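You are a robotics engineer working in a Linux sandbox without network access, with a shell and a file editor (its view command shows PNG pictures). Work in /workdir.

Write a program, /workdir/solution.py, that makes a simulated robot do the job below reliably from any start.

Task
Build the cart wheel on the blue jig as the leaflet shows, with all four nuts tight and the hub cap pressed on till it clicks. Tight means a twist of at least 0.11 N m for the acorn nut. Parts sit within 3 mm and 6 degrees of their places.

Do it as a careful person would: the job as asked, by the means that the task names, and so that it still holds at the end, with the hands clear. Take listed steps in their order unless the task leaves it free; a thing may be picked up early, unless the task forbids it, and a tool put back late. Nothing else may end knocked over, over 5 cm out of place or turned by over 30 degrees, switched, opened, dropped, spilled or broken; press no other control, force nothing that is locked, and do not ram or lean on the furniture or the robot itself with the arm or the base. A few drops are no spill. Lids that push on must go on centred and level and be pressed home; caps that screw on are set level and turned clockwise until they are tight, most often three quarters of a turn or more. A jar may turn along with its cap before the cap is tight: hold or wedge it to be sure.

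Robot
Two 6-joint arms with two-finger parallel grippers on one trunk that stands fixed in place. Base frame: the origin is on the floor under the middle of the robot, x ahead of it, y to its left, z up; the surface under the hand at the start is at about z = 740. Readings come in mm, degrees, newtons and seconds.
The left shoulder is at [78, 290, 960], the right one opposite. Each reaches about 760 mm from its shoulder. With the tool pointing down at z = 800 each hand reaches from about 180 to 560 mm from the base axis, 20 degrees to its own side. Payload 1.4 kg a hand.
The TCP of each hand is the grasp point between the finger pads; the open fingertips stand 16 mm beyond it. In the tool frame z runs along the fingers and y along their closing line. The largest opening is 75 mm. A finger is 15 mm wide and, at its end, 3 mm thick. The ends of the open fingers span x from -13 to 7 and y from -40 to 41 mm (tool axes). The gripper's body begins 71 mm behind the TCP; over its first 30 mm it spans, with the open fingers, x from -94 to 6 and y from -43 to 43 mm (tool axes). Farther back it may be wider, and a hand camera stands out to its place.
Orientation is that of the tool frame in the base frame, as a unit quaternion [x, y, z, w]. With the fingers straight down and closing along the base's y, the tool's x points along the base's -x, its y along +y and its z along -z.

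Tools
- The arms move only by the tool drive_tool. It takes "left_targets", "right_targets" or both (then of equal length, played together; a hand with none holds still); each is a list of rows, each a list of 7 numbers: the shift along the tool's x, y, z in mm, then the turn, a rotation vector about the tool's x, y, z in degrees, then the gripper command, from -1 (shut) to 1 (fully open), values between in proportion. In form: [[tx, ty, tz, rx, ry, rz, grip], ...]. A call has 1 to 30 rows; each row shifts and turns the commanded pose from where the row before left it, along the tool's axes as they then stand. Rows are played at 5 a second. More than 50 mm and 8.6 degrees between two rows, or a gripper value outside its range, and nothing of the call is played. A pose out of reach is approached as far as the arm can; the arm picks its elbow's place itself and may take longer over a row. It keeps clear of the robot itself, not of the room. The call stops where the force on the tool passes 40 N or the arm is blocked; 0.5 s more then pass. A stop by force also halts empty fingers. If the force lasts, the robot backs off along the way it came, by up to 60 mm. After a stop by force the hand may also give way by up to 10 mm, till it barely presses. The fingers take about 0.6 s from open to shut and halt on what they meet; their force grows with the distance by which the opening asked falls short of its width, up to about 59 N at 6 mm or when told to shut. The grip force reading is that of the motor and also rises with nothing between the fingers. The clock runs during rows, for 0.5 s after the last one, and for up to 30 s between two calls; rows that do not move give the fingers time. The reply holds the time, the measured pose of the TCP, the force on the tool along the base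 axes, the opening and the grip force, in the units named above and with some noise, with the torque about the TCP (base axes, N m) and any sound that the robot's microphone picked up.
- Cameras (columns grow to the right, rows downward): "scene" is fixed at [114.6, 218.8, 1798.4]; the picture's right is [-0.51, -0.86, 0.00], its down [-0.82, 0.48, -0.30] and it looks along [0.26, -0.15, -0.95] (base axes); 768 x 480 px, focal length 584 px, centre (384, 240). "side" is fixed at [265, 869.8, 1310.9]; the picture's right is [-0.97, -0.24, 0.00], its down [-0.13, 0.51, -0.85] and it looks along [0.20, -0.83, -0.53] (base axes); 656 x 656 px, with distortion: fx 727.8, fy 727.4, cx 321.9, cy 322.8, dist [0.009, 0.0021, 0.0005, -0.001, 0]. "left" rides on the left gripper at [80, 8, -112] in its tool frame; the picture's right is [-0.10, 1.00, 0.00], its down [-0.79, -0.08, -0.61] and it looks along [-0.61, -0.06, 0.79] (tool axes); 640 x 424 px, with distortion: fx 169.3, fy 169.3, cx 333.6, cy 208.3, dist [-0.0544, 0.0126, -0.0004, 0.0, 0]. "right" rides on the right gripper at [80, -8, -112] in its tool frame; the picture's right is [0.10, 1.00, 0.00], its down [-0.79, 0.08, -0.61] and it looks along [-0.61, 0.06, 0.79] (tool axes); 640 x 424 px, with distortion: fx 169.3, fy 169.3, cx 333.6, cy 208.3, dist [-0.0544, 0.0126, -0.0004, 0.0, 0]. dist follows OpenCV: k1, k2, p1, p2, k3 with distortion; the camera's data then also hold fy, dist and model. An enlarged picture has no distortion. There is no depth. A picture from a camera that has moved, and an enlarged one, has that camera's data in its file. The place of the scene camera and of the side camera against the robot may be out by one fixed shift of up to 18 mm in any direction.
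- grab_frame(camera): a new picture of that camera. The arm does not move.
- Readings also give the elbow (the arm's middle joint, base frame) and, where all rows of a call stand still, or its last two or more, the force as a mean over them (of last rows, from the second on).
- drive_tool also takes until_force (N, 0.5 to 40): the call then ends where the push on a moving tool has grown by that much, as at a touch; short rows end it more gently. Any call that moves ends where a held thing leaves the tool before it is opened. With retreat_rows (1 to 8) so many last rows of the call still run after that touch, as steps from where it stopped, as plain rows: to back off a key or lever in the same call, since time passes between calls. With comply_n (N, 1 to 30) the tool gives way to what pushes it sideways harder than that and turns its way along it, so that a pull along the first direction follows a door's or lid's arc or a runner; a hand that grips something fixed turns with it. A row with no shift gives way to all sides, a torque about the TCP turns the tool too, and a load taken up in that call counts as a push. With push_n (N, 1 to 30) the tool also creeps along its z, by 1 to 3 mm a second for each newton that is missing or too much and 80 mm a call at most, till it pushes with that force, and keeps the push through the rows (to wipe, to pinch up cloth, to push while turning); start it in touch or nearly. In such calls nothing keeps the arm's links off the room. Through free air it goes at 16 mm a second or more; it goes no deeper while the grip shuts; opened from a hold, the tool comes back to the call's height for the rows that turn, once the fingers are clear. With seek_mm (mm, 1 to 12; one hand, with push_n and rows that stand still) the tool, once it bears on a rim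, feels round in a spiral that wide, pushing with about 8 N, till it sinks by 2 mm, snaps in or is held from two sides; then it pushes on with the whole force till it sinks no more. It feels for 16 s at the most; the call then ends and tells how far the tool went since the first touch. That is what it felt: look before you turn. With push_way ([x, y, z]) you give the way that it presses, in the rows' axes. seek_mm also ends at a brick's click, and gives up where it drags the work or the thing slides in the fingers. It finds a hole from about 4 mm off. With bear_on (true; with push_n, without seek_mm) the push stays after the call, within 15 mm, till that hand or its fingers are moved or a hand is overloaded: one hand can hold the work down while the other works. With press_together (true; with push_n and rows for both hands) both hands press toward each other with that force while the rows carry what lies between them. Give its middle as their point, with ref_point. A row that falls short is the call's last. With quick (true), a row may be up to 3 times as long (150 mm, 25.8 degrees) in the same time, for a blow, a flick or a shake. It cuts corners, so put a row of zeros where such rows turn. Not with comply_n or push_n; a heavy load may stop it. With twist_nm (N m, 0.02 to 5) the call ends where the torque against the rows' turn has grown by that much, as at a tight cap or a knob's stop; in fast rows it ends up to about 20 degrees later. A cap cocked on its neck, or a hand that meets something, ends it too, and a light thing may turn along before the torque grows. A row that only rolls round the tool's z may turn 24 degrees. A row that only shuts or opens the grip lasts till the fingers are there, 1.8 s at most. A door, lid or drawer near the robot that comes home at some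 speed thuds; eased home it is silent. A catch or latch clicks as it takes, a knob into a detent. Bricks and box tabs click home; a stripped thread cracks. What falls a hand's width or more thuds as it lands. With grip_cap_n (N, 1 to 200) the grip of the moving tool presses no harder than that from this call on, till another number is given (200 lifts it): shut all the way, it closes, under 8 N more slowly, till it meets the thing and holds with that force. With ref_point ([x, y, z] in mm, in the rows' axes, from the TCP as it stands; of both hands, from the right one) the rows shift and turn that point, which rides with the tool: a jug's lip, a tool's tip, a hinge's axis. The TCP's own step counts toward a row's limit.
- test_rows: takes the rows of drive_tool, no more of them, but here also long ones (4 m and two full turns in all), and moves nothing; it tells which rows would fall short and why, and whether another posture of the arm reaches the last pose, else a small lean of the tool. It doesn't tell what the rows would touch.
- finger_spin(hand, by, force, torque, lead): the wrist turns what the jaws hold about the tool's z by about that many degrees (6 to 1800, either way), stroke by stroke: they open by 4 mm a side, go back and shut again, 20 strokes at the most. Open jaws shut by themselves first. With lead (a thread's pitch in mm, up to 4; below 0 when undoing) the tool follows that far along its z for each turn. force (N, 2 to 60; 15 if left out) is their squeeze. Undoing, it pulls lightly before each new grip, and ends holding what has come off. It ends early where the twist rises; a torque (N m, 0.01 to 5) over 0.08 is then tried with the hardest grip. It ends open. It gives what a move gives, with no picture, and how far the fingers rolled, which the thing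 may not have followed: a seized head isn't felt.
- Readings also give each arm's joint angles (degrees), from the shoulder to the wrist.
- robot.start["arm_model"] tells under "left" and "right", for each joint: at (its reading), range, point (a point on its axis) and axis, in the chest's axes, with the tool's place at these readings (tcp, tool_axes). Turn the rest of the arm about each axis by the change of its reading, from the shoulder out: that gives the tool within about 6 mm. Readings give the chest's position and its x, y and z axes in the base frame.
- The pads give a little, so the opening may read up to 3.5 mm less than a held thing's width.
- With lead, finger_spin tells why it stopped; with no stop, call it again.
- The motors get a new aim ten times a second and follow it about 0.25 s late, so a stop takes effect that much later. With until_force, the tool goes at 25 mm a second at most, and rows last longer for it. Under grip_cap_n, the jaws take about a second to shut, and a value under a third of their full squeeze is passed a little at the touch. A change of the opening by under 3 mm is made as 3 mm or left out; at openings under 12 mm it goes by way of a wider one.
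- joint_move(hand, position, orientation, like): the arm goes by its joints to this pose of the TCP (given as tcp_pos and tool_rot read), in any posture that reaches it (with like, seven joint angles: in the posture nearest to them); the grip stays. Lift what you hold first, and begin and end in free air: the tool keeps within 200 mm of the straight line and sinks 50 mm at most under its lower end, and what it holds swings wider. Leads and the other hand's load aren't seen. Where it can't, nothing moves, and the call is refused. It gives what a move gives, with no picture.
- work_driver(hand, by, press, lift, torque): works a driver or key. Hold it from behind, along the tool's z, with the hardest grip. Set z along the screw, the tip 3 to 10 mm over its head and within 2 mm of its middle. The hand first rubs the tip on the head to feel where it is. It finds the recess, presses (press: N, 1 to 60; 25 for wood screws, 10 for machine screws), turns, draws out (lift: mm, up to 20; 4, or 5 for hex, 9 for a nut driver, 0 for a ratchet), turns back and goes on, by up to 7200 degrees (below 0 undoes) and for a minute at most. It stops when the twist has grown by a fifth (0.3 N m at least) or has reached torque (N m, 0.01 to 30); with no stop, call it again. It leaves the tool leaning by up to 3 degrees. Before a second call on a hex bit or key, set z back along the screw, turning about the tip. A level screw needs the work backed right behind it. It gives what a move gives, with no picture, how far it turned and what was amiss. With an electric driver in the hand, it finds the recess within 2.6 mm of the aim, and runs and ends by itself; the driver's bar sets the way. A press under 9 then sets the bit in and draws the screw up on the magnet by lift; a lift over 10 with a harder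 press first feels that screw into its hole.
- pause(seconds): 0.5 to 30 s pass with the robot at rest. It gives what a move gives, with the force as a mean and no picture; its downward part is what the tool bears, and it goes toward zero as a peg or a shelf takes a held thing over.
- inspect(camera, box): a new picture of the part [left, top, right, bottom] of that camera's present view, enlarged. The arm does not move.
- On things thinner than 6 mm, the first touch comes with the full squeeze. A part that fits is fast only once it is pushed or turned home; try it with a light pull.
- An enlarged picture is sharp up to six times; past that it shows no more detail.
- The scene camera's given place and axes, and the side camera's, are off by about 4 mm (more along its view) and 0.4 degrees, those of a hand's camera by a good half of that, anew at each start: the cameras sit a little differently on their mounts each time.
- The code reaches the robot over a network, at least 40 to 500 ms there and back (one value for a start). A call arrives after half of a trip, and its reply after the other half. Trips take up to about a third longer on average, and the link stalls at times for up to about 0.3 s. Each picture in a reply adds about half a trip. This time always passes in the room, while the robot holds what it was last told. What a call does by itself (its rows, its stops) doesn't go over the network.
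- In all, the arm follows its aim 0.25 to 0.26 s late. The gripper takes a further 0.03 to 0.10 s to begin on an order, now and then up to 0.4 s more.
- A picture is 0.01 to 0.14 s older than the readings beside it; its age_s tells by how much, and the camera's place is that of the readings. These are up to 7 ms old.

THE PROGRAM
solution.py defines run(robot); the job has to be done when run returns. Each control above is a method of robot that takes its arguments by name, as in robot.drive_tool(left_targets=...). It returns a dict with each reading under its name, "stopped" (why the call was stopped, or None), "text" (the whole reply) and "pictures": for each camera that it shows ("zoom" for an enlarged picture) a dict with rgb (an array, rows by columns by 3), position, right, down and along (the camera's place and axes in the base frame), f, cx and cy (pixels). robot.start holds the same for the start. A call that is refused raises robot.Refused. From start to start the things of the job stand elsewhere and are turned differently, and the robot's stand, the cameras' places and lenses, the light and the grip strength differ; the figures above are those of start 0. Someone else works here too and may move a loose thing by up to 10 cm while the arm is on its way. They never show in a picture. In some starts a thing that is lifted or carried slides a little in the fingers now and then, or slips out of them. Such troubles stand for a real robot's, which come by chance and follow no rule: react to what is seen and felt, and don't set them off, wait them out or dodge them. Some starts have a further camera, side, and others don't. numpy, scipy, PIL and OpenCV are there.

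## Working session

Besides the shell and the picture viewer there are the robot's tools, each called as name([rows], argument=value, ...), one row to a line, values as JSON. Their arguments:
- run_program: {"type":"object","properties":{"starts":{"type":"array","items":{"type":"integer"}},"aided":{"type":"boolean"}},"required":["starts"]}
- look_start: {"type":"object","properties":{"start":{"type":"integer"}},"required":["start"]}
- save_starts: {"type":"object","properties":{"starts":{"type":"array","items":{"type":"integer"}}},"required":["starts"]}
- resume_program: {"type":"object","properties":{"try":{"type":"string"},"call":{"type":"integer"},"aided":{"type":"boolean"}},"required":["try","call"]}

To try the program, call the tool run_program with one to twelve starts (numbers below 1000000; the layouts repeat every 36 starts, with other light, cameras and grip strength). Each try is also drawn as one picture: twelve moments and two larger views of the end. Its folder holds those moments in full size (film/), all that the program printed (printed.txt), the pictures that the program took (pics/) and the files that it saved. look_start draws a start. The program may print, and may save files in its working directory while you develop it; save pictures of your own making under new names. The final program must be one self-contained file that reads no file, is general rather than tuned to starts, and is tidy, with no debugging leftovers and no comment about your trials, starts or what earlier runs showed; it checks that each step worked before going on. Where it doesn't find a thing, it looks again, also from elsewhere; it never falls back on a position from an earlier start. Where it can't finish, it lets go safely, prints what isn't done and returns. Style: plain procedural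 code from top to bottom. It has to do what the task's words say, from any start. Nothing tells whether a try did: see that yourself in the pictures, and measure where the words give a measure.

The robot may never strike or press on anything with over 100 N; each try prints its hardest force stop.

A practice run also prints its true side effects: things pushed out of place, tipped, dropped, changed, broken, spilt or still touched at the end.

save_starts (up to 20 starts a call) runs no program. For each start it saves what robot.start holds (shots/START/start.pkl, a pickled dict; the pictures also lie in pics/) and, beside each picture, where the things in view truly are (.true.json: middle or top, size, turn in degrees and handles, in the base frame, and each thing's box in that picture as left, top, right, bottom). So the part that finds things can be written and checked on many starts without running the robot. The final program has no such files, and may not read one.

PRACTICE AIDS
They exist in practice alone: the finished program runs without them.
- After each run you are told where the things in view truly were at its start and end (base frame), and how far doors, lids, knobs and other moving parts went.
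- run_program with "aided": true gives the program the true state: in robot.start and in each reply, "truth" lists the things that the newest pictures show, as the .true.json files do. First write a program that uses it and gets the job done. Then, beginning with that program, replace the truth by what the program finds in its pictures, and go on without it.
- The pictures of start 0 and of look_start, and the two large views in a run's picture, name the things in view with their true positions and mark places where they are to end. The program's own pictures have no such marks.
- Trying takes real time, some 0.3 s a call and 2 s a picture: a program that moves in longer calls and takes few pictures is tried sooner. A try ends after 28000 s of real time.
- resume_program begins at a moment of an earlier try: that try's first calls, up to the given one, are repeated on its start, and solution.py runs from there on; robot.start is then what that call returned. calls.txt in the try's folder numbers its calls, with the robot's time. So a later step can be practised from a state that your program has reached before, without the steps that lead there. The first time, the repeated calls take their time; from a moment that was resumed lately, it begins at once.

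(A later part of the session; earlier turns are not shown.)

```bash
cd /workdir && sed -n 301,580p src/p8_place.py; cat src/dbg.py dev/steps.py
```

```text
            radius, opening = KINDS[part['kind']].outer - 4.5, 0
        spots = apply(part['pose'], corners(12, 2 * radius, top))
        press(part, spots[spots[:, 2].argmax()], opening, force)


def swing(hand, holding, first, last, step, push=0):
    """Turns the hand about a stud from one yaw to another; holding gives its pose for a yaw."""
    path = [joints_for(hand, holding(first + (last - first) * share)) for share in eased(int(abs(last - first) / step) + 2)]
    pressing = [bend(hand, apply(holding(first), CORNER), [0, 0, -push], q) for q in path]
    follow(hand, path, extra=pressing, free=False, quick=step > 5)


def start_nut(nut):
    """Turns the nut onto its bolt until it holds against a light pull. Its seat turns with it."""
    hand, seat, entry = nut['holder'], nut['seat'], SEATS['nut'].entry
    first, last = swing_of(nut, seat)
    for _ in range(6):
        enter(nut)
        swing(hand, lambda yaw: over(nut, facing(nut, seat, yaw), entry - 1.5), first, last, 4, 2.5)
        relax(hand)
        move(hand, shift(z=8) @ hand_pose(hand), pace=3, free=False)
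        found, miss = sight(nut), offset(nut, seat)
        dbg('   pulled', first, last, miss)  #D
        if found and miss[2] < entry + 0.8 and norm(miss[:2]) < 2:
            nut.update(seat=facing(nut, seat, yaw_of(hand_pose(hand))), started=True)
            relax(hand)
            return
    raise Trouble('a nut does not catch its thread')


def torque_on(hand, seat):
    """The torque with which the hand turns something clockwise about the seat, its joints' friction included."""
    arm = arms[hand]
    return (arm['moment'] + np.cross(hand_pose(hand)[:3, 3] - seat[:3, 3], arm['force']) / 1000)[2]


def stroke(hand, holding, seat, start, end, step):
    """Turns the gripped nut in steps. Tells whether it resisted: by its torque, or by prising the jaws apart."""
    width = arms[hand]['width']
    yaws = np.linspace(start, end, max(int((start - end) / step + 0.7), 1) + 1)
    for first, last in zip(yaws, yaws[1:]):
        swing(hand, holding, first, last, 9 if step > 30 else 4)
        dbg('   stroke', first, yaw_of(hand_pose(hand)), arms[hand]['width'], arms[hand]['moment'][2], torque_on(hand, seat), miss_of(hand, holding(last), CORNER)[:3])  #D
        if torque_on(hand, seat) > TIGHT or arms[hand]['width'] > width + 0.8:
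            return True
    return False


def plan_strokes(nut):
    """The hand that best turns the nut, its tilt, and its first and last yaw."""
    others, plans = [thing for thing in assembly() if thing is not nut], []
    for hand, tilt in itertools.product(SIDE, range(18, 55, 6)):
        grasps = [grasp_at('nut', nut['seat'], yaw, tilt, 0, 2) for yaw in YAWS]
        worth, *ends = best_swing(np.array([merit(hand, grasp, NUT_OPENING, others) for grasp in grasps]))
        plans.append((worth - 0.05 * tilt, hand, tilt, *ends))
    dbg('plan', max(plans))  #D
    return max(plans)[1:]


def tighten(nut):
    """Turns the nut down stroke by stroke, until it is seated and has resisted in two strokes running."""
    hand, tilt, first, last = plan_strokes(nut)
    nut['hand'], seat = hand, nut['seat']
    height, flat = offset(nut, seat)[2], yaw_of(nut['pose']) + 30

    def holding(yaw):
        return grasp_at('nut', seat, yaw, tilt, 0, max(height, 0) + 1)
    watch(OTHER[hand])
    travel(hand, shift(z=30) @ holding(last), NUT_OPENING)
    unseen, resisted, astride = 360, False, False
    for _ in range(3000 // (first - last) + 10):
        start = first + 5 - (first + 5 - flat) % 60
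        start += 60 * (start < last + 15)
        swing(hand, lambda yaw: shift(z=0 if astride else 30) @ holding(yaw), yaw_of(hand_pose(hand)), start, 9)
        if not astride:
            sight(nut, 6)
            move(hand, holding(start), pace=8)
        if (unseen > 300 or resisted or not astride) and sight(nut):
            height, unseen = (height + offset(nut, seat)[2]) / 2, 0
            dbg('   nut', height, offset(nut, seat), nut['match'])  #D
        settle(hand, holding(start), CORNER, (2.5, 2.5, 2, 3, 3, 6), 2)
        set_fingers(hand, 0, 3, grip_cap_n=GRIPS['nut'].squeeze)
        was, astride = resisted, holds(hand, 'nut')
        resisted = astride and stroke(hand, holding, seat, start, last, 7 if was else 20 if height < 0.9 else 120)
        if astride:
            flat = yaw_of(hand_pose(hand))
            unseen, height = unseen + start - flat, height - (start - flat) * PITCH / 360
            nut['pose'] = seat @ pose(rz(flat - 30 - yaw_of(seat)), (0, 0, max(height, 0)))
        relax(hand, NUT_OPENING)
        done = was and resisted and height < 1
        astride = astride and norm(miss_of(hand, holding(flat), CORNER)[:2]) < 6
        if done or not astride:
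            dbg('   lifted', done)  #D
            move(hand, shift(z=30) @ hand_pose(hand), pace=8)
        if done:
            return
    raise Trouble('a nut does not get tight')


def carry(part):
    """Holds a part that has been taken over its seat, the other hand watching."""
    kind, hand = part['kind'], part['holder']
    watch(OTHER[hand])
    part['seat'] = turned_seat(part, part['seat'])
    travel(hand, over(part, part['seat'], max(SEATS[kind].entry + 18, PIN_TOP + 12 - SEATS[kind].height)))
    if not sight_surely(part, 8, lambda _: True):
        raise Trouble(f'the {kind} is not to be seen in the fingers')
    if joint_room(hand, over(part, part['seat'], SEATS[kind].entry)) < -3:
        raise Trouble(f'the {kind} lies askew in the fingers')


def held_flat(part):
    """Whether the hand leans so far that its camera would lose a washer behind the wheel's rim."""
    return part['kind'] == 'washer' and abs(hand_pose(part['holder'])[2, 2]) < np.cos(45 * RAD)


def bring(part):
    """Brings a part onto its guide and down it; False if it has ended somewhere else."""
    try:
        if 'grip' in part:
            grip_again(part)
        elif not take(part):
            return False
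        elif held_flat(part):
            put_back(part)
            return False
        else:
            carry(part)
        (start_nut if part['kind'] == 'nut' else set_in)(part)
        return let_go(part, 0.4)
    except Slip as slip:
        print(slip)
        dbg('SLIP', place_of(part)[:3, 3])  #D
        return let_go(part, 0.6)
    except Trouble as trouble:
        if not part['holder']:
            raise
        print(trouble)
        dbg('PUT BACK', trouble)  #D
        put_back(part)
        return False


def lying_near(views, kind, middle, spots):
    """The part of that kind that best fits the views, if it stood on one of the spots round the middle."""
    thing = thing_of(kind, shift(*middle))
    thing['pose'] = best_shift(views, [thing], spots - middle, assembly())[0] @ thing['pose']
    locate(views, thing, 2, assembly(), rise=2)
    return {**thing, 'pose': stood(thing, middle[2])}


def find_on_wheel(kind):
    """Looks for a small part that has fallen onto a level face of what is built."""
    built, jig = [thing['kind'] for thing in [world['jig'], *world['built']]], world['jig']['pose']
    faces = [face for owner, cover, face in FACES if owner in built and cover not in built]
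    hub, studs = apply(jig, (0, 0, 45)), apply(jig, [(*stud, 0) for stud in STUDS])
    for place in WATCHES:
        if kind not in missing() or KINDS[kind].outer > 25:
            return
        for hand in SIDE:
            watch(hand, place)
        views = against_built([view for view in (look(hand, hub, 280) for hand in SIDE) if view], assembly(), hub, 8)
        trials = []
        for height, inner, outer in faces if views else ():
            spots = level_grid(outer, 1.5)
            spots = apply(jig, spots[(inner < norm(spots, axis=1)) & (norm(spots, axis=1) < outer)] + [0, 0, height])
            trials += [lying_near(views, kind, middle, spots[norm(spots - middle, axis=1) < outer / 2])
                       for middle in apply(jig, corners(8, inner + outer, height))]
        dbg('on wheel', [(t['pose'][:3, 3].round(), round(t['match'], 2), t['count']) for t in trials if t['match'] > 0.5])  #D
        for thing in sorted(trials, key=lambda trial: -trial['match']):
            if thing['match'] > 0.7 and thing['count'] > 25 and norm((studs - thing['pose'][:3, 3])[:, :2], axis=1).min() > 9:
                note(thing)


def search(kind, near):
    """Looks for a missing part on the table and on the wheel, beginning near a place."""
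    if norm(near[:2] - world['jig']['pose'][:2, 3]) < 100:
        find_on_wheel(kind)
    survey(near, kind)


def seat_of(kind, stud):
    return world['jig']['pose'] @ pose(rz(30 if kind == 'bolt' else 0), (*stud, SEATS[kind].height))


def next_part(kind, stud):
    """A loose part of that kind, with its seat: one that lies on the wheel, or else the nearest."""
    for _ in range(3):
        parts = [thing for thing in world['loose'] if thing['kind'] == kind]
        if parts:
            part = min(parts, key=lambda thing: (thing['pose'][2, 3] < TABLE + 30, thing['pose'][0, 3]))
            part['seat'] = seat_of(kind, stud)
            return part
        search(kind, world['jig']['pose'][:3, 3])
    raise Trouble(f'no {kind} was found')


def build_in(kind, stud):
    """Builds one part in, and does again what has not worked."""
    part, world['heard'] = None, []
    for _ in range(8):
        part = part or next_part(kind, stud)
        if not bring(part):
            forget(part)
            search(kind, part['pose'][:3, 3])
            part = None
            continue
        if kind in PRESSES:
            press_home(part)
        if part.get('started'):
            tighten(part)
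        if seated(part):
            count_in(part)
            return
    raise Trouble(f'the {kind} does not get onto its seat')


def fetch_washers():
    """Lays those washers on the open table which the wheel, once built, would put out of reach."""
    wheel = [thing_of(kind, seat_of(kind, (0, 0))) for kind in ('tyre', 'white rim half', 'upper bearing')]
    for _ in range(7):
        washers = [thing for thing in world['loose'] if thing['kind'] == 'washer']
        for washer in washers:
            washer['seat'] = seat_of('washer', STUDS[0])
        shut_in = [washer for washer in washers if best_grasp(washer, wheel)[0] < best_grasp(washer, [])[0] - 3]
        if not shut_in:
            return
        washer = shut_in[0]
        try:
            if take(washer):
                put_back(washer)
        except Slip:
            open_hand(washer)
        forget(washer)
        survey(washer['pose'][:3, 3], 'washer')


# ---------------------------------------------------------------- the job

MIDST = [(0, 0)]
LEAFLET = [(kind, stud) for kind, studs in (
    ('bolt', STUDS), ('lower bearing', MIDST), ('spacer', MIDST), ('red rim half', MIDST), ('upper bearing', MIDST),
    ('tyre', MIDST), ('white rim half', MIDST), ('washer', STUDS), ('nut', STUDS), ('seal', MIDST), ('cap', MIDST),
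) for stud in studs]


def clear_away():
    """Sets down what is still held, and takes both hands out of the way."""
    for hand, arm in arms.items():
        if arm['held']:
            put_back(arm['held'])
        elif arm['width'] < 45 and hand_pose(hand)[2, 3] < TABLE + 100:
            relax(hand, arm['width'] + 8)
    for hand in SIDE:
        park(hand)


def run(robot):
    steps = list(LEAFLET)
    wake(robot)
    try:
        get_ready()
        survey()
        find_rail()
        fetch_washers()
        while steps:
            build_in(*steps[0])
            steps.pop(0)
    except (Trouble, robot.Refused) as trouble:
        print(f'Stopped: {trouble}.')
    try:
        clear_away()
    except (Trouble, robot.Refused) as trouble:
        print(f'The hands are not clear: {trouble}.')
    print('Not done: ' + ', '.join(kind for kind, _ in steps) if steps else 'The wheel is built.')

# ---------------------------------------------------------------- DEV
import pickle, time, os, copy
np.set_printoptions(precision=2, suppress=True, linewidth=200)
DEV = dict(calls=0, pics=0, fits=0, t=0, log=open('log.txt', 'a', buffering=1), t0=time.time())
def dbg(*a):
    print(f"[{DEV['calls']}|{DEV['t']:.0f}s]", *[f'{x:.2f}' if isinstance(x, (float, np.floating)) else x for x in a], file=DEV['log'])
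class Abort(Exception): pass
class Spy:
    def __init__(s, r): s.r = r; s.start = r.start; s.Refused = r.Refused
    def __getattr__(s, name):
        def call(**kw):
            if DEV['t'] > DEV.get('limit', 1e9): DEV['limit'] = 1e9; raise Abort()
            out = getattr(s.r, name)(**kw); DEV['calls'] += 1; DEV['t'] = out.get('time', DEV['t'])
            if name in ('inspect', 'grab_frame'): DEV['pics'] += 1
            else:
                DEV['reply'] = out
                for l in out['text'].split('\n'):
                    if not l.startswith(('stops so far', 'time', 'left_', 'right_', 'chest', 'left joints', 'right joints')): dbg('   >>', l[:300])
            if 'truth' in out: DEV['truth'] = out['truth']
            return out
        return call
_picture_of, _fit = picture_of, fit
def picture_of(hand, box):
    v = _picture_of(hand, box); v['n'] = DEV['pics']; v['call'] = DEV['calls']; return v
def lite(x):
    if isinstance(x, dict) and 'rgb' in x: return {k: copy.deepcopy(v) for k, v in x.items() if k not in ('rgb', 'slopes', 'fingers')}
    return {k: copy.deepcopy(v) for k, v in x.items() if k != 'shape'}
def keep(tag, views, things=(), **more):
    with open('views.pkl', 'ab') as f:
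        pickle.dump(dict(tag=tag, views=[lite(v) for v in views if v], things=[lite(t) for t in things], mounts={h: arms[h]['mount'] for h in arms}, **more), f)
def fit(views, things, free, screens=(), **kw):
    allt = [*things, *screens]; items = [*views, *allt]
    pre = [lite(x) for x in items]
    _fit(views, things, free, screens, **kw)
    DEV['fits'] += 1
    keep('fit', views, allt, n=len(things), pre=pre, free=[([x is i for x in items].index(True), s) for i, s in free], kw=kw, call=DEV['calls'], id=DEV['fits'])
def checkpoint(name):
    w = {k: v for k, v in world.items() if k != 'robot'}
    pickle.dump((w, arms, DEV['calls']), open(f'state_{name}.pkl', 'wb')); dbg('CHECKPOINT', name, f"real {time.time()-DEV['t0']:.0f} cpu {time.process_time():.0f}")
def restore(robot, path):
    w, a, DEV['calls'] = pickle.load(open(path, 'rb')); world.update(w, robot=robot, heard=[]); arms.update(a)
    for t in [world['jig'], *world['loose'], *world['built'], *[x['held'] for x in arms.values() if x['held']]]: t['shape'] = SHAPES[t['kind']]
    world.setdefault('rail',None)
    for t in world['built']:
        if 'seat' in t: t['shape']=BUILT_SHAPES.get(t['kind'],t['shape'])
_send=send
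def send(hand,aims,opening=None,**o):
    a=arms[hand]; q0,aim0,lead=a['q'].copy(),a['aim'].copy(),a['lead'].copy()
    try: _send(hand,aims,opening,**o)
    finally:
        import inspect as _i
        with open('sends.pkl','ab') as f: pickle.dump(dict(call=DEV['calls'],hand=hand,by=[x.function for x in _i.stack(0)[1:4]],q0=q0,aim0=aim0,aims=np.array(aims),q=a['q'].copy(),aim=a['aim'].copy(),side=a['side'].copy(),lead=lead,burden=burden(hand),force=a['force'].copy(),held=a['held'] and a['held']['kind']),f)
_enter=enter
def enter(part):
    if DROPS and part['kind']=='washer' and len(world['built'])==12 and not DEV.get('dropped') and int(world['jig']['pose'][0,3]*1000)%2:
        DEV['dropped']=1; h=part['holder']
        move(h,shift(*(world['jig']['pose'][:3,:3]@[-12,28,0]))@hand_pose(h),pace=6); dbg('DROP')
        set_fingers(h,30); raise Slip('dropped on purpose')
    _enter(part)
DROPS=0
def run(robot):
    if FROM: restore(Spy(robot),f'/workdir/runs/{FROM}.pkl')
    else:
        wake(Spy(robot)); get_ready(); checkpoint('cal')
        survey(); dbg('missing',missing(),[(t['kind'][:3],*t['pose'][:2,3].round()) for t in world['loose']]); find_rail(); checkpoint('s'); fetch_washers(); dbg('washers',[t['pose'][:3,3].round() for t in world['loose'] if t['kind']=='washer']); checkpoint('0')
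    try:
        for i in range(len(world['built']),UPTO):
            DEV['limit']=DEV['t']+(750 if LEAFLET[i][0]=='nut' else 550) if DEV['t'] else 1e9
            dbg('STEP',i,LEAFLET[i]);build_in(*LEAFLET[i]);checkpoint(str(i+1))
    except (Trouble,Abort) as e:
        DEV['limit']=1e9
        dbg('TROUBLE',e); print('TROUBLE',i,repr(e)); checkpoint('trouble')
        for h in SIDE: world['robot'].grab_frame(camera=h)
    clear_away()
```

```bash
cd /workdir && W=220 ./lg 052_start52 | awk '/STEP 10/{f=1} f' | grep -v "stroke" | head -230
```

```text
[517|665s] STEP 10 ('washer', (28.28, -28.28))
[517|665s] grasp washer ((-11.423569270654102), 'left', (-53.24754692114482), 54, 0)
[520|675s] find_again washer 0.85 63 [5.18 -1.45 -0.84 0.08 0.3 -0.]
[520|675s] grasp washer ((-12.146259513438562), 'left', (-53.24754692114482), 54, 0)
[523|678s] find_again washer 0.69 60 [2.33 -2.45 0.22 -0.03 0.03 0.]
[525|680s] find_again washer 0.79 62 [-0.62 0.13 -1.03 -0.13 0. 0.]
[531|686s] at grasp [0.49 0.04 1.51]
[532|689s] closed 18.10 [-0.15 -0.22 0.85] [-0.4 0.2 -0.4]
[534|691s] in hand 18.10 0.75 54 [1.96 -2.54 -0.17 2.9 2.2 0.06] [1.3 0. -2.]
[536|696s] ASIDE [517.26 516.54 740.] 292
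[544|711s] identify [521.32 518.37 742.] [('seal', 0.18, 86), ('spacer', 0.29, 71), ('washer', 0.89, 36)]
[544|711s] grasp washer ((-4.467861468764596), 'left', (30), 30, 0)
[546|715s] find_again washer 0.86 72 [-2.16 -1.48 -1.9 0.22 -0.12 0.]
[546|715s] grasp washer ((-4.458825379830251), 'left', (25), 30, 0)
[548|718s] find_again washer 0.90 78 [0.16 -0.08 0.63 0.24 0.12 0.]
[550|719s] find_again washer 0.87 79 [0.08 0.32 0.7 0.22 0.21 0.]
[555|724s] find_again washer 0.90 80 [-0.19 -0.47 -0.52 0.25 0.28 -0.]
[555|724s] landed [-0.42 0.19 0.23]
[555|724s] at grasp [-0.42 0.19 0.23]
[556|727s] closed 16.60 [-0.27 -0.72 0.24] [-2.8 -1.2 4.]
[558|729s] in hand 16.60 0.89 67 [0.04 -0.02 0.59 0.1 0.13 0.] [-1.1 0. -2.9]
[562|739s] sight 356 [('upp', 0.81, 193), ('whi', 0.98, 178), ('was', 0.87, 53)] [1.54 0.75 -2.28 0.01 -0.03 -0.] [0.44 0.62 -0.38] [-0.34 0.5 0.5]
[565|742s] sight 358 [('upp', 0.86, 246), ('whi', 0.84, 206), ('was', 0.92, 51)] [-0.81 -0.39 0.53 -0.3 0.68 0.] [0.05 0.15 0.59] [-0.15 -0.06 0.16]
[568|746s] line 3 7.55 [-0.53 -0.07 1.55 1.3 -0.98 0.01]
[570|746s] sight 360 [('upp', 0.87, 245), ('whi', 0.84, 197), ('was', 0.95, 51)] [0.12 0.04 -0.05 0.12 -0.22 -0.] [0.33 -0.08 0.65] [-0.07 0.09 0.12]
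[570|746s] line 0 6.77 [-0.28 -0.35 0.77 1.15 -1.15 0.01]
[573|748s] sight 362 [('upp', 0.88, 250), ('whi', 0.81, 227), ('was', 0.94, 48)] [-0.21 -0.09 0.11 0.03 -0.01 -0.] [-0.49 0.1 -0.76] [-0.06 0.02 0.08]
[573|748s] enter [-0.56 -0.14 9.92 1.51 -0.41 -4.72] [-0.4 0.3 2.3]
[576|752s] sight 364 [('upp', 0.92, 238), ('whi', 0.81, 219), ('was', 0.89, 9)] [0.07 0.03 -0.08 0.14 -0.29 -0.] [-0.23 0.5 -0.02] [0.19 0.35 -0.16]
[576|752s] enter [-0.88 0.66 0.08 1.53 -0.2 -4.56] [-0.5 0. 3.3]
[581|758s] sight 366 [('upp', 0.89, 242), ('whi', 0.84, 232), ('was', 0.97, 30)] [-0.13 -0.26 -1.3 -0.63 -1.62 -0.01] [1.21 0.05 1.41] [0.05 -0.14 -0.05]
[581|758s] RESTS washer [-0.87 0.55 -0.2 -0.27 -0.21 -4.54] 0.97
[581|758s] CHECKPOINT 11 real 906 cpu 70
[581|758s] STEP 11 ('washer', (28.28, 28.28))
[581|758s] grasp washer ((-12.72098893311951), 'left', (-48.24754692114482), 48, 0)
[583|763s] find_again washer 0.91 65 [4.51 -4.02 -2.82 0.04 -0.14 -0.]
[583|763s] grasp washer ((-13.938320348480707), 'left', (-48.24754692114482), 48, 0)
[587|768s] find_again washer 0.86 63 [-0.75 0.45 0.52 0.05 -0.17 -0.]
[591|771s] find_again washer 0.86 63 [1.91 -1.34 2.11 -0.01 -0.33 -0.]
[592|773s] at grasp [0.15 -0.91 2.11]
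[593|776s] closed 18.10 [0.04 -0.97 1.93] [-2.7 0.3 -0.1]
[595|778s] in hand 18.10 0.98 52 [-0.5 0.61 -1.32 -0.11 -0.06 -0.] [1.4 -0.2 -3.7]
[597|783s] ASIDE [516.41 516.92 740.] 296
[605|798s] identify [512.91 516.46 742.] [('seal', 0.2, 88), ('spacer', 0.37, 71), ('washer', 0.81, 36)]
[605|798s] grasp washer ((-6.201936281288122), 'left', (25), 42, 0)
[607|802s] find_again washer 0.90 70 [-0.1 -1.18 -2.05 0.25 0.14 -0.]
[607|802s] grasp washer ((-6.198082564010818), 'left', (25), 42, 0)
[610|806s] find_again washer 0.80 71 [0.06 0.03 1.31 0.24 -0.05 0.]
[612|807s] find_again washer 0.82 71 [0.27 0.02 0.03 0.16 0.21 0.]
[615|810s] find_again washer 0.83 69 [-0.5 -0.24 -0.57 0.15 -0. 0.]
[615|810s] landed [0.83 0.12 0.09]
[615|810s] at grasp [0.83 0.12 0.09]
[616|813s] closed 16.60 [0.32 -0.54 -0.01] [-2.4 -1.2 3.5]
[618|815s] in hand 16.60 0.89 54 [0.44 0.24 0.46 0.05 -0.01 0.] [-0.1 0.1 -2.9]
[621|821s] sight 380 [('upp', 0.9, 214), ('whi', 0.97, 195), ('was', 0.87, 47)] [2.23 1.05 -0.75 -0.12 0.26 -0.] [-0.28 0.07 0.59] [-0.43 -0.26 -0.02]
[624|824s] sight 382 [('upp', 0.76, 231), ('whi', 0.83, 265), ('was', 0.8, 46)] [-0.61 -0.28 0.23 0.1 -0.24 0.] [1.43 0.67 1.61] [-0.1 0.27 0.11]
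[626|826s] line 2 1.74 [0.45 0.49 -0.26 -1.49 -0.51 0.01]
[628|826s] sight 384 [('upp', 0.79, 231), ('whi', 0.81, 281), ('was', 0.89, 48)] [-0.44 -0.21 0.12 -0.15 0.32 -0.] [-0.49 -0.72 -1.01] [0.02 0.28 0.2]
[628|826s] line 0 2.97 [-0.47 -0.19 0. -1.7 -0.28 0.01]
[631|829s] sight 386 [('upp', 0.79, 231), ('whi', 0.85, 305), ('was', 0.94, 34)] [-0.37 -0.16 0.07 0. -0.04 0.] [-1.33 -0.53 -0.59] [-0.4 -0.45 -0.18]
[631|829s] enter [-1.5 0.25 7.04 -1.22 0.42 1.62] [-1.7 0.5 1.]
[634|832s] sight 388 [('upp', 0.73, 233), ('whi', 0.82, 299), ('was', 1.0, 22)] [-0.03 -0.02 -0. -0.12 0.26 -0.] [-0.02 0.23 -0.11] [0.06 0.05 -0.17]
[634|832s] lead 1 [-1.08 1.12 0.22 -0.87 1.03 1.82] [-2.4 2.3 2.1]
[639|838s] sight 390 [('upp', 0.87, 219), ('whi', 0.9, 296), ('was', 0.92, 24)] [0.31 0.16 -1.05 0.87 -0.95 0.] [0.71 0.84 1.07] [0.25 0.26 0.15]
[639|838s] RESTS washer [-0.56 1.09 -0.12 -0.26 -0.11 1.81] 0.92
[639|838s] CHECKPOINT 12 real 1004 cpu 75
[639|838s] STEP 12 ('washer', (-28.28, -28.28))
[639|838s] grasp washer ((-13.897524363232094), 'left', (-48.24754692114482), 48, 0)
[641|844s] find_again washer 0.87 70 [1.93 -0.73 -2.46 0.15 -0.07 -0.]
[641|844s] grasp washer ((-14.663145822651611), 'left', (-48.24754692114482), 48, 0)
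[644|848s] find_again washer 0.80 66 [-0.59 -1.25 -0.18 -0.13 -0.06 0.]
[649|853s] find_again washer 0.85 63 [-0.06 1.02 1.62 -0.09 -0.04 0.]
[655|859s] at grasp [-0.55 -0.44 2.1]
[656|862s] closed 18.10 [-0.49 -0.45 2.19] [2.1 -0.3 -0.2]
[658|864s] in hand 18.10 0.96 51 [0.71 -0.79 -0.19 -0.11 -0. 0.] [-3.2 0. -1.6]
[660|869s] ASIDE [514.62 519.61 740.] 292
[661|873s] >> stopped in row 10 (left hand): the held thing left the tool; the commanded pose is now the measured one
[666|879s] identify [439.55 432.98 742.] [('seal', 0.16, 86), ('spacer', 0.21, 68), ('washer', 0.53, 36)]
[668|882s] identify [439.55 432.98 742.] [('seal', 0.15, 146), ('spacer', 0.25, 116), ('washer', 0.88, 60)]
[668|882s] grasp washer ((-4.293052552716206), 'left', (20), 18, 0)
[670|887s] find_again washer 0.88 70 [0.43 -0.17 -0.63 0.15 -0.01 0.]
[670|887s] grasp washer ((-4.2897121207396856), 'left', (20), 18, 0)
[672|889s] find_again washer 0.90 77 [0.32 0.17 -0.2 0.14 0.05 -0.]
[674|890s] find_again washer 0.90 81 [-0.11 -0.18 0.04 0.12 0.02 0.]
[677|894s] find_again washer 0.92 84 [-0.38 -0.21 -0.51 0.18 0.05 0.]
[677|894s] landed [-1.34 0.05 0.32]
[677|894s] at grasp [-1.34 0.05 0.32]
[678|896s] closed 17.00 [-1.26 -1.47 0.41] [-3.2 -0.9 4.6]
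[680|898s] in hand 17.00 0.99 71 [0.21 0.28 -0.26 0.11 -0.37 -0.] [-0.3 0.2 -2.6]
[683|904s] sight 408 [('upp', 0.89, 140), ('tyr', 0.94, 121), ('whi', 0.95, 311), ('was', 0.72, 62)] [-0.24 -0.06 0.13 -0.24 0.62 0.] [-0.14 -0.03 0.11] [-0.2 0.41 -0.47]
[686|907s] sight 410 [('tyr', 0.92, 111), ('whi', 0.93, 310), ('was', 0.94, 62)] [-0.25 -0.08 0.26 0.03 -0.07 -0.] [0.06 0.21 0.41] [-0.01 0.05 -0.16]
[687|909s] line 1 7.35 [0.21 0.34 1.35 -0.62 -0.71 0.]
[689|909s] sight 412 [('tyr', 0.93, 111), ('whi', 0.95, 308), ('was', 0.95, 64)] [-0.09 -0.02 0.07 0.01 -0.02 -0.] [0.31 -0.03 0.52] [0.04 0.02 -0.05]
[689|909s] line 0 6.83 [0.13 0.2 0.83 -0.65 -0.73 0.]
[692|912s] sight 414 [('tyr', 0.93, 101), ('whi', 0.95, 284), ('was', 0.92, 47)] [0.12 0.08 -0.16 0.09 -0.26 -0.] [-0.21 -0.12 -0.27] [-0.03 -0.04 -0.06]
[692|912s] enter [-0.89 1.03 5.81 0.07 0.04 0.66] [-3.9 3.5 0.4]
[695|914s] sight 416 [('tyr', 0.91, 101), ('whi', 0.96, 271), ('was', 0.81, 35)] [0.22 0.08 -0.19 0.02 -0.07 -0.] [-0.13 -0.04 -0.3] [-0.14 -0. 0.06]
[695|914s] lead 1 [-0.71 0.94 0.28 0.2 0.21 0.68] [-1.5 0.5 1.8]
[700|920s] sight 418 [('tyr', 0.91, 101), ('whi', 0.95, 297), ('was', 0.84, 32)] [-0.31 -0.2 -1.01 -0.36 -0.53 -0.] [1.42 -1.36 0.62] [0.08 0.04 0.27]
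[700|920s] RESTS washer [-0.75 0.72 -0.28 -0.33 -0.26 0.68] 0.84
[700|920s] CHECKPOINT 13 real 1105 cpu 81
[700|920s] STEP 13 ('washer', (-28.28, 28.28))
[700|920s] grasp washer ((-10.483621820767677), 'left', (-48.24754692114482), 54, 0)
[702|927s] find_again washer 0.74 68 [2.3 -2.34 -3.63 -0.1 -0.15 -0.]
[702|927s] grasp washer ((-10.558296585147382), 'left', (-48.24754692114482), 54, 0)
[704|929s] find_again washer 0.88 63 [-1.93 1.66 0.81 -0.12 -0.06 -0.]
[707|932s] find_again washer 0.79 63 [-0.45 0.22 0.56 -0.24 -0.08 0.]
[709|934s] at grasp [0.14 0.24 1.96]
[710|937s] closed 18.10 [-0.12 0.25 1.73] [0.5 0.5 -0.5]
[712|939s] in hand 18.10 0.79 49 [-0.18 0.21 0.34 0.39 0.48 0.01] [4.9 0.4 -2.6]
[714|944s] ASIDE [517.91 517.3 740.] 298
[722|959s] identify [517.27 518.02 742.] [('seal', 0.2, 86), ('spacer', 0.35, 71), ('washer', 0.89, 36)]
[722|959s] grasp washer ((-3.337151682479615), 'left', (30), 18, 0)
[724|963s] find_again washer 0.89 70 [-1.6 -0.9 -0.58 0.17 -0.02 0.]
[724|963s] grasp washer ((-3.3249802034161293), 'left', (30), 18, 0)
[726|966s] find_again washer 0.90 79 [0.23 -0.18 -0.34 0.31 0.01 -0.]
[728|967s] find_again washer 0.92 78 [0.14 -0.8 -0.04 0.21 -0.05 -0.]
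[731|970s] find_again washer 0.95 81 [-0.32 0.28 -0.43 0.24 0. -0.]
[731|970s] landed [0.07 0.1 0.18]
[731|970s] at grasp [0.07 0.1 0.18]
[732|973s] closed 17.80 [-0.16 -0.53 0.26] [-3.2 -1.7 3.5]
[734|975s] in hand 17.80 0.97 68 [0.24 0.19 -0.15 0.22 -0.34 -0.] [-0.4 -0.5 -2.4]
[737|981s] sight 432 [('tyr', 0.95, 106), ('whi', 0.95, 324), ('was', 0.91, 49)] [-0.41 -0.24 0.34 -0.19 0.35 0.] [-0.87 0.52 -1.11] [0.02 0.11 0.45]
[740|984s] sight 434 [('upp', 0.84, 113), ('whi', 0.92, 321), ('was', 0.93, 48)] [-0.09 -0.03 0.05 0.06 -0.07 -0.] [0.41 0.23 1.04] [-0.01 -0.01 -0.01]
[740|984s] line 0 6.82 [-0.43 0.62 0.82 -0.11 -0.09 -0.]
[743|987s] sight 436 [('upp', 0.86, 116), ('whi', 0.95, 297), ('was', 0.92, 37)] [0.13 0.07 -0.14 -0.13 0.24 0.] [0.08 -0.43 0.08] [-0.06 0.05 -0.11]
[743|987s] enter [-1.1 0.64 6.68 0.72 1.25 -0.12] [-2.3 1.8 1.1]
[746|990s] sight 438 [('upp', 0.71, 114), ('whi', 0.95, 290), ('was', 0.92, 24)] [0.11 0.08 -0.13 0.75 -1.28 -0.] [-0.41 -0.1 -0.35] [-0.17 -0.12 -0.04]
[746|990s] lead 1 [-0.96 0.52 -0.03 -0.23 -0.48 -0.02] [-0.7 1. 4.5]
[751|996s] sight 440 [('upp', 0.85, 147), ('whi', 0.93, 307), ('was', 0.85, 34)] [-0.29 -0.06 -0.97 -0.38 0.3 0.] [0.77 -0.05 1.15] [-0.01 0.05 0.22]
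[751|996s] RESTS washer [-0.87 0.53 -0.19 -0.23 -0.08 -0.02] 0.85
[751|996s] CHECKPOINT 14 real 1246 cpu 85
[751|996s] STEP 14 ('nut', (28.28, -28.28))
[751|996s] grasp nut ((-0.41935410098267), 'right', (5.203399613813303), 36, 0)
[753|1000s] find_again nut 0.82 109 [0.59 0.41 -1.2 -0.36 0.02 1.77]
[753|1000s] grasp nut ((-0.5186680225528306), 'right', (6.9757789300672925), 36, 0)
[755|1003s] find_again nut 0.74 122 [0.17 -0.14 0.33 -0.53 0.03 -0.16]
[758|1006s] find_again nut 0.73 127 [-0.42 -0.43 0.01 -0.46 -0.09 -0.16]
[762|1011s] at grasp [0.89 -0.72 0.1]
[763|1012s] closed 12.90 [0.78 -0.58 0.] [-0.4 -0.1 0.5]
[765|1014s] in hand 12.90 0.80 67 [-0.62 0.38 -0.05 0.57 1.01 0.93] [-0.4 1.2 -2.8]
[769|1023s] sight 446 [('upp', 0.74, 168), ('whi', 1.0, 246), ('nut', 0.79, 62)] [0.13 -0.08 -0.23 0.02 0.06 0.29] [-0.33 -1. 0.68] [-1.17 -0.6 -0.16]
[772|1026s] sight 449 [('upp', 0.61, 176), ('whi', 1.0, 269), ('nut', 0.69, 62)] [0.43 -0.29 -0.01 -0.9 -1.48 -0.72] [-0.08 0.07 0.02] [-0.02 -0. 0.06]
[774|1029s] line 2 5.51 [-0.07 -0.06 0. 1.17 -1.75 0.01]
[776|1029s] sight 452 [('upp', 0.68, 179), ('whi', 1.0, 262), ('nut', 0.73, 62)] [-0.15 0.06 -0.01 -0.01 0.03 -0.32] [-0.04 -0.04 0.17] [0.7 0.24 0.21]
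[776|1029s] line 0 4.88 [-0.31 -0.53 0. 1. -1.73 0.01]
[779|1031s] sight 454 [('upp', 0.61, 173), ('whi', 0.98, 281), ('nut', 0.77, 59)] [0.06 -0.05 0.15 0.26 0.44 0.35] [-0.02 0.14 -0.27] [-0.32 -0.26 -0.5]
[779|1031s] enter [-0.35 -0.24 7.08 0.27 -1.11 0.18] [-1.9 -0.6 3.3]
[784|1040s] sight 456 [('upp', 0.77, 204), ('whi', 0.92, 237), ('nut', 0.89, 49)] [-0.27 0.14 0.15 -0.11 -0.2 -0.1] [0.03 -0.15 0.5] [0.58 0.28 1.15]
[784|1040s] pulled 70 10 [-0.19 0.39 7.1 0.51 -0.6 -59.57]
[789|1045s] sight 458 [('upp', 0.82, 203), ('whi', 0.93, 245), ('nut', 0.82, 111)] [0.29 -0.3 0.3 0.41 0.26 0.84] [-0.03 0.04 0.01] [0.62 -0.17 -0.2]
[789|1045s] RESTS nut [-0.01 0.25 6.88 0.27 -0.2 0.76] 0.82
[789|1045s] plan ((-0.1826086199338146), 'right', 54, (90), (-30))
[793|1053s] sight 460 [('upp', 0.61, 166), ('whi', 0.97, 298), ('nut', 0.75, 111)] [-0.04 0.03 -0.06 0.47 0.01 -0.31] [-0.09 0.36 -0.36] [-0.34 2.76 -0.6]
[796|1056s] sight 462 [('upp', 0.56, 172), ('whi', 0.87, 234), ('nut', 0.73, 106)] [0.15 -0.46 0.23 -0.7 0.35 0.92] [0.14 0.08 -0.4] [-0.98 -2.65 0.28]
[796|1056s] nut 6.96 [0.36 0. 7.04 -0.14 -0.07 1.38] 0.73
[812|1090s] sight 464 [('upp', 0.49, 144), ('whi', 0.83, 264), ('nut', 0.84, 101)] [0.63 -0.34 -0.28 0.15 -0.38 1.25] [-1.33 0.95 0.23] [1.2 3.65 -0.62]
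[812|1090s] nut 5.64 [0.03 -0.71 5.5 0.1 -0.46 -99.26] 0.84
[830|1127s] sight 466 [('upp', 0.66, 138), ('whi', 0.83, 262), ('nut', 0.8, 89)] [0.53 -0.33 -0.05 0.17 -0.07 2.69] [-0.17 0.19 -0.02] [-0.22 0.35 0.02]
[830|1127s] nut 4.37 [-0.01 -0.63 4.34 0.18 -0.1 -97.43] 0.80
[846|1162s] sight 468 [('upp', 0.64, 137), ('whi', 0.82, 259), ('nut', 0.66, 83)] [0.3 -0.41 -0.05 0.03 0.06 2.59] [-0.28 0.24 -0.06] [-0.13 -0.39 -0.48]
[846|1162s] nut 3.09 [-0.2 -0.47 3.07 0.04 0.06 -97.59] 0.66
[863|1198s] sight 470 [('upp', 0.6, 131), ('whi', 0.94, 261), ('nut', 0.7, 76)] [0.23 -0.52 -0.12 -0.02 -0.64 1.95] [-0.3 0.02 0.05] [0.09 0.65 0.51]
[863|1198s] nut 1.78 [-0.33 -0.46 1.73 -0.14 -0.71 -98.2] 0.70
[878|1231s] sight 472 [('upp', 0.56, 135), ('whi', 0.92, 256), ('nut', 0.71, 68)] [0.58 -0.45 -0.06 -0.1 -0.89 2.88] [0.1 -0.15 -0.51] [-0.89 -0.96 0.33]
[878|1231s] nut 0.50 [-0.09 -0.73 0.47 -0.28 -0.98 -97.22] 0.71
[903|1279s] sight 474 [('upp', 0.73, 180), ('whi', 0.91, 221), ('nut', 0.72, 67)] [-0.9 0.87 -0.49 0.96 0.38 -0.12] [0.74 -0.4 0.08] [0.34 -0.69 -0.11]
[903|1279s] nut -0.48 [-1.16 0.47 -0.49 0.62 0.83 -19.05] 0.72
[906|1284s] lifted True
[907|1286s] CHECKPOINT 15 real 2049 cpu 95
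[907|1286s] STEP 15 ('nut', (28.28, 28.28))
[907|1286s] grasp nut ((-1.0506514513997127), 'right', (-14.510237160754556), 48, 0)
[909|1292s] find_again nut 0.75 115 [-5.39 1.76 -0.74 -0.45 0.12 -0.39]
[909|1292s] grasp nut ((-1.0755306003834852), 'right', (-14.896517430243335), 48, 0)
[912|1296s] find_again nut 0.75 127 [0.87 0.02 0.37 -0.4 0.05 0.02]
[914|1298s] find_again nut 0.70 132 [-0.74 0.12 -0.36 -0.35 0.45 -0.1]
[916|1300s] at grasp [-0.8 -0.89 -0.3]
[917|1302s] closed 12.90 [-0.98 -0.87 -0.4] [0.4 1. 0.1]
[919|1304s] in hand 12.90 0.59 70 [0.25 -0.25 0.37 0.13 0.26 0.63] [3. 0. -3.1]
[922|1310s] sight 481 [('upp', 0.88, 212), ('whi', 0.93, 165), ('nut', 0.78, 76)] [-0.68 0.45 0.04 0.27 0.51 0.27] [0.58 -1.08 1.13] [-0.18 -1.59 0.67]
[925|1313s] sight 484 [('upp', 0.82, 227), ('whi', 0.75, 219), ('nut', 0.68, 109), ('nut', 0.71, 74)] [0.1 -0.07 -0.09 0.2 0.42 -0.65] [0.46 -0.14 -0.01] [-0.04 -0.32 -0.42]
[928|1317s] line 3 5.91 [0.53 0.26 0. -0.23 -0.47 -0.]
[930|1317s] sight 486 [('upp', 0.85, 228), ('whi', 0.76, 214), ('nut', 0.61, 113), ('nut', 0.8, 76)] [0.02 0.02 -0.12 -0.04 0.04 0.43] [0.13 -0.11 -0.14] [0.92 -0.03 0.13]
[930|1317s] line 0 4.97 [0.58 -0.16 0. -0.47 -0.5 -0.]
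[933|1320s] sight 488 [('upp', 0.8, 231), ('whi', 0.8, 218), ('nut', 0.66, 102), ('nut', 0.79, 67)] [-0.33 0.12 0.39 -0.64 -1.16 -0.16] [-0.02 -0.24 -0.29] [-0.73 0.37 0.37]
[933|1320s] enter [0.04 0.01 6.67 0.08 -0.61 -1.3] [-3.2 -2.4 2.7]
[938|1328s] sight 491 [('upp', 0.82, 221), ('whi', 0.83, 216), ('nut', 0.71, 50)] [0.37 -0.26 0.06 -0.22 -0.39 0.03] [-0.29 0.1 0.15] [0.98 0.04 -0.18]
[938|1328s] pulled 70 10 [-0.49 -0.03 7.05 0.81 -0.22 -59.53]
[943|1334s] sight 493 [('upp', 0.89, 205), ('whi', 0.9, 225), ('nut', 0.75, 122)] [0.83 0.32 0.27 -0.16 0.14 1.71] [0.5 -0.11 -0.21] [0.6 -0.14 -1.13]
[943|1334s] RESTS nut [-0.32 0.56 6.71 0.3 -0.53 1.72] 0.75
[943|1334s] plan ((1.9487517647696828), 'left', 24, (35), (-85))
[948|1347s] sight 495 [('upp', 0.77, 229), ('whi', 0.97, 218), ('nut', 0.79, 105), ('nut', 0.81, 119)] [0.12 -0.54 -0.33 -0.1 0.55 -0.42] [-0.83 -0.21 -1.19] [0.6 0.21 -0.99]
[951|1349s] sight 497 [('upp', 0.82, 236), ('whi', 0.98, 194), ('nut', 0.85, 105), ('nut', 0.77, 113)] [0.35 0.12 -0.28 0.22 0.23 1.19] [0.97 0.76 1.05] [0.54 0.26 -0.27]
[951|1349s] nut 6.41 [0.31 0.57 6.1 -0.13 0.14 2.49] 0.77
[966|1382s] sight 499 [('upp', 0.86, 248), ('whi', 0.98, 180), ('nut', 0.75, 115), ('nut', 0.68, 110)] [-1.48 0.59 -1.2 -0.39 -0.72 1.87] [-0.68 -0.83 -1.15] [0.67 0.17 -0.04]
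[966|1382s] nut 4.64 [1.15 1.1 4.04 -1.02 -0.47 -153.43] 0.68
[984|1419s] sight 501 [('upp', 0.84, 247), ('whi', 0.89, 186), ('nut', 0.71, 119), ('nut', 0.65, 112)] [-1.48 0.7 -0.65 -0.26 -0.92 2.24] [0.14 0.3 0.09] [0.2 -0.31 -0.05]
[984|1419s] nut 3.06 [1.25 1.06 2.73 -1.04 -0.8 -153.1] 0.65
[1002|1456s] sight 503 [('upp', 0.82, 247), ('whi', 0.94, 192), ('nut', 0.7, 119), ('nut', 0.67, 112)] [-1.8 0.64 -0.51 -0.31 -1.05 3.43] [0.17 0.07 -0.47] [-0.1 -0.14 0.03]
[1002|1456s] nut 1.56 [1.32 1.37 1.3 -1.2 -0.89 -151.68] 0.67
[1023|1499s] sight 505 [('upp', 0.83, 250), ('whi', 0.95, 202), ('nut', 0.72, 120), ('nut', 0.64, 101)] [-1.88 0.62 -0.11 -0.29 -0.4 3.02] [-0.24 0.01 0.24] [0.28 0.08 0.09]
[1023|1499s] nut 0.25 [1.34 1.45 0.19 -0.65 -0.2 -152.51] 0.64
[1052|1558s] sight 507 [('upp', 0.81, 250), ('whi', 0.98, 199), ('nut', 0.65, 120), ('nut', 0.58, 95)] [-2.01 0.56 -0.83 0.26 0.18 3.54] [0.83 0.47 0.6] [-0.04 -0.18 -0.01]
[1052|1558s] nut -0.92 [1.34 1.6 -0.83 0.43 -0.02 -151.68] 0.58
[1079|1612s] sight 509 [('upp', 0.84, 242), ('whi', 0.89, 201), ('nut', 0.74, 104), ('nut', 0.85, 82)] [-0.56 1.15 -1.25 0.58 -0.3 1.14] [-0.19 0.08 0.7] [-0.64 -0.33 0.17]
[1079|1612s] nut -1.64 [0.92 0.89 -1.25 0.57 -0.52 -111.66] 0.85
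[1082|1617s] lifted True
[1083|1619s] CHECKPOINT 16 real 2740 cpu 106
[1083|1619s] STEP 16 ('nut', (-28.28, -28.28))
[1083|1619s] grasp nut ((2.0632400569313476), 'right', (-7.567222175991915), 30, 0)
[1085|1623s] find_again nut 0.82 109 [-0.15 0.61 -1.02 -0.34 0.01 2.04]
[1085|1623s] grasp nut ((2.0806452322917965), 'right', (-5.53094630744306), 30, 0)
[1087|1626s] find_again nut 0.76 123 [0.26 -0.04 -0.39 -0.12 -0.08 0.53]
[1089|1628s] find_again nut 0.76 127 [-0.57 0.03 0.04 -0.42 0.23 -0.64]
[1090|1630s] at grasp [0.06 -0.67 0.81]
[1091|1631s] closed 12.90 [-0.04 -0.51 0.8] [-2.2 -0.7 3.3]
[1093|1633s] in hand 12.90 0.91 66 [0.03 -0.08 0.2 -0.05 -0.05 0.38] [-0.2 0.6 -2.3]
[1097|1643s] sight 515 [('upp', 0.67, 147), ('tyr', 0.98, 102), ('whi', 0.96, 261), ('nut', 0.81, 54)] [0.01 0.06 -0.06 0.03 0.13 -0.24] [0.31 -1.01 -0.46] [-0.08 -0.7 -0.97]
[1100|1646s] sight 518 [('upp', 0.51, 149), ('tyr', 0.9, 103), ('whi', 0.99, 268), ('nut', 0.67, 56)] [-0.02 -0.02 0. -0.15 -0.3 0.72] [0.09 0.18 -0.12] [-0.4 -0.73 0.23]
[1100|1646s] line 0 6.96 [-0.29 -0.77 0.96 0.29 -0.53 -0.]
[1103|1649s] sight 520 [('upp', 0.51, 145), ('tyr', 0.87, 104), ('whi', 0.98, 262), ('nut', 0.75, 54)] [0.12 -0.11 -0.01 -0.25 -0.46 -0.46] [-0.05 -0.07 -0.06] [-0.07 0.22 0.05]
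[1103|1649s] enter [-0.29 -0.36 6.96 0.43 0.22 0.33] [-0.7 -1.1 2.5]
[1109|1661s] sight 522 [('upp', 0.82, 160), ('whi', 0.98, 251), ('nut', 0.76, 51)] [-0.35 0.21 0.38 -0.16 -0.26 -0.16] [0.28 0.2 -0.41] [1.72 -1.05 0.74]
[1109|1661s] pulled 95 -25 [0.02 -0.24 6.9 0.58 -0.26 -119.97]
[1114|1667s] sight 524 [('upp', 0.82, 161), ('tyr', 0.93, 119), ('whi', 0.97, 280), ('nut', 0.78, 104)] [0.45 0.48 0.58 0.54 0.45 1.38] [0.81 0.06 -0.48] [-0.35 -0.02 -0.57]
[1114|1667s] RESTS nut [-0.08 -0.13 6.56 0.49 0.04 1.38] 0.78
[1114|1667s] plan ((2.573576971934775), 'left', 18, (30), (-90))
[1119|1679s] sight 526 [('upp', 0.83, 162), ('tyr', 0.86, 106), ('whi', 0.97, 271), ('nut', 0.71, 116)] [-0.21 0.08 0.18 -0.53 0.1 0.08] [0.92 -0.38 1.44] [-0.37 0.54 -0.73]
[1122|1682s] sight 528 [('upp', 0.86, 133), ('tyr', 0.92, 107), ('whi', 0.96, 261), ('nut', 0.86, 94)] [-0.18 0.07 0.02 0.16 0. -0.35] [-0.26 -0.32 -1.16] [0.64 0.17 -0.36]
[1122|1682s] nut 6.66 [-0.49 -0.02 6.76 0.11 0.11 1.11] 0.86
```

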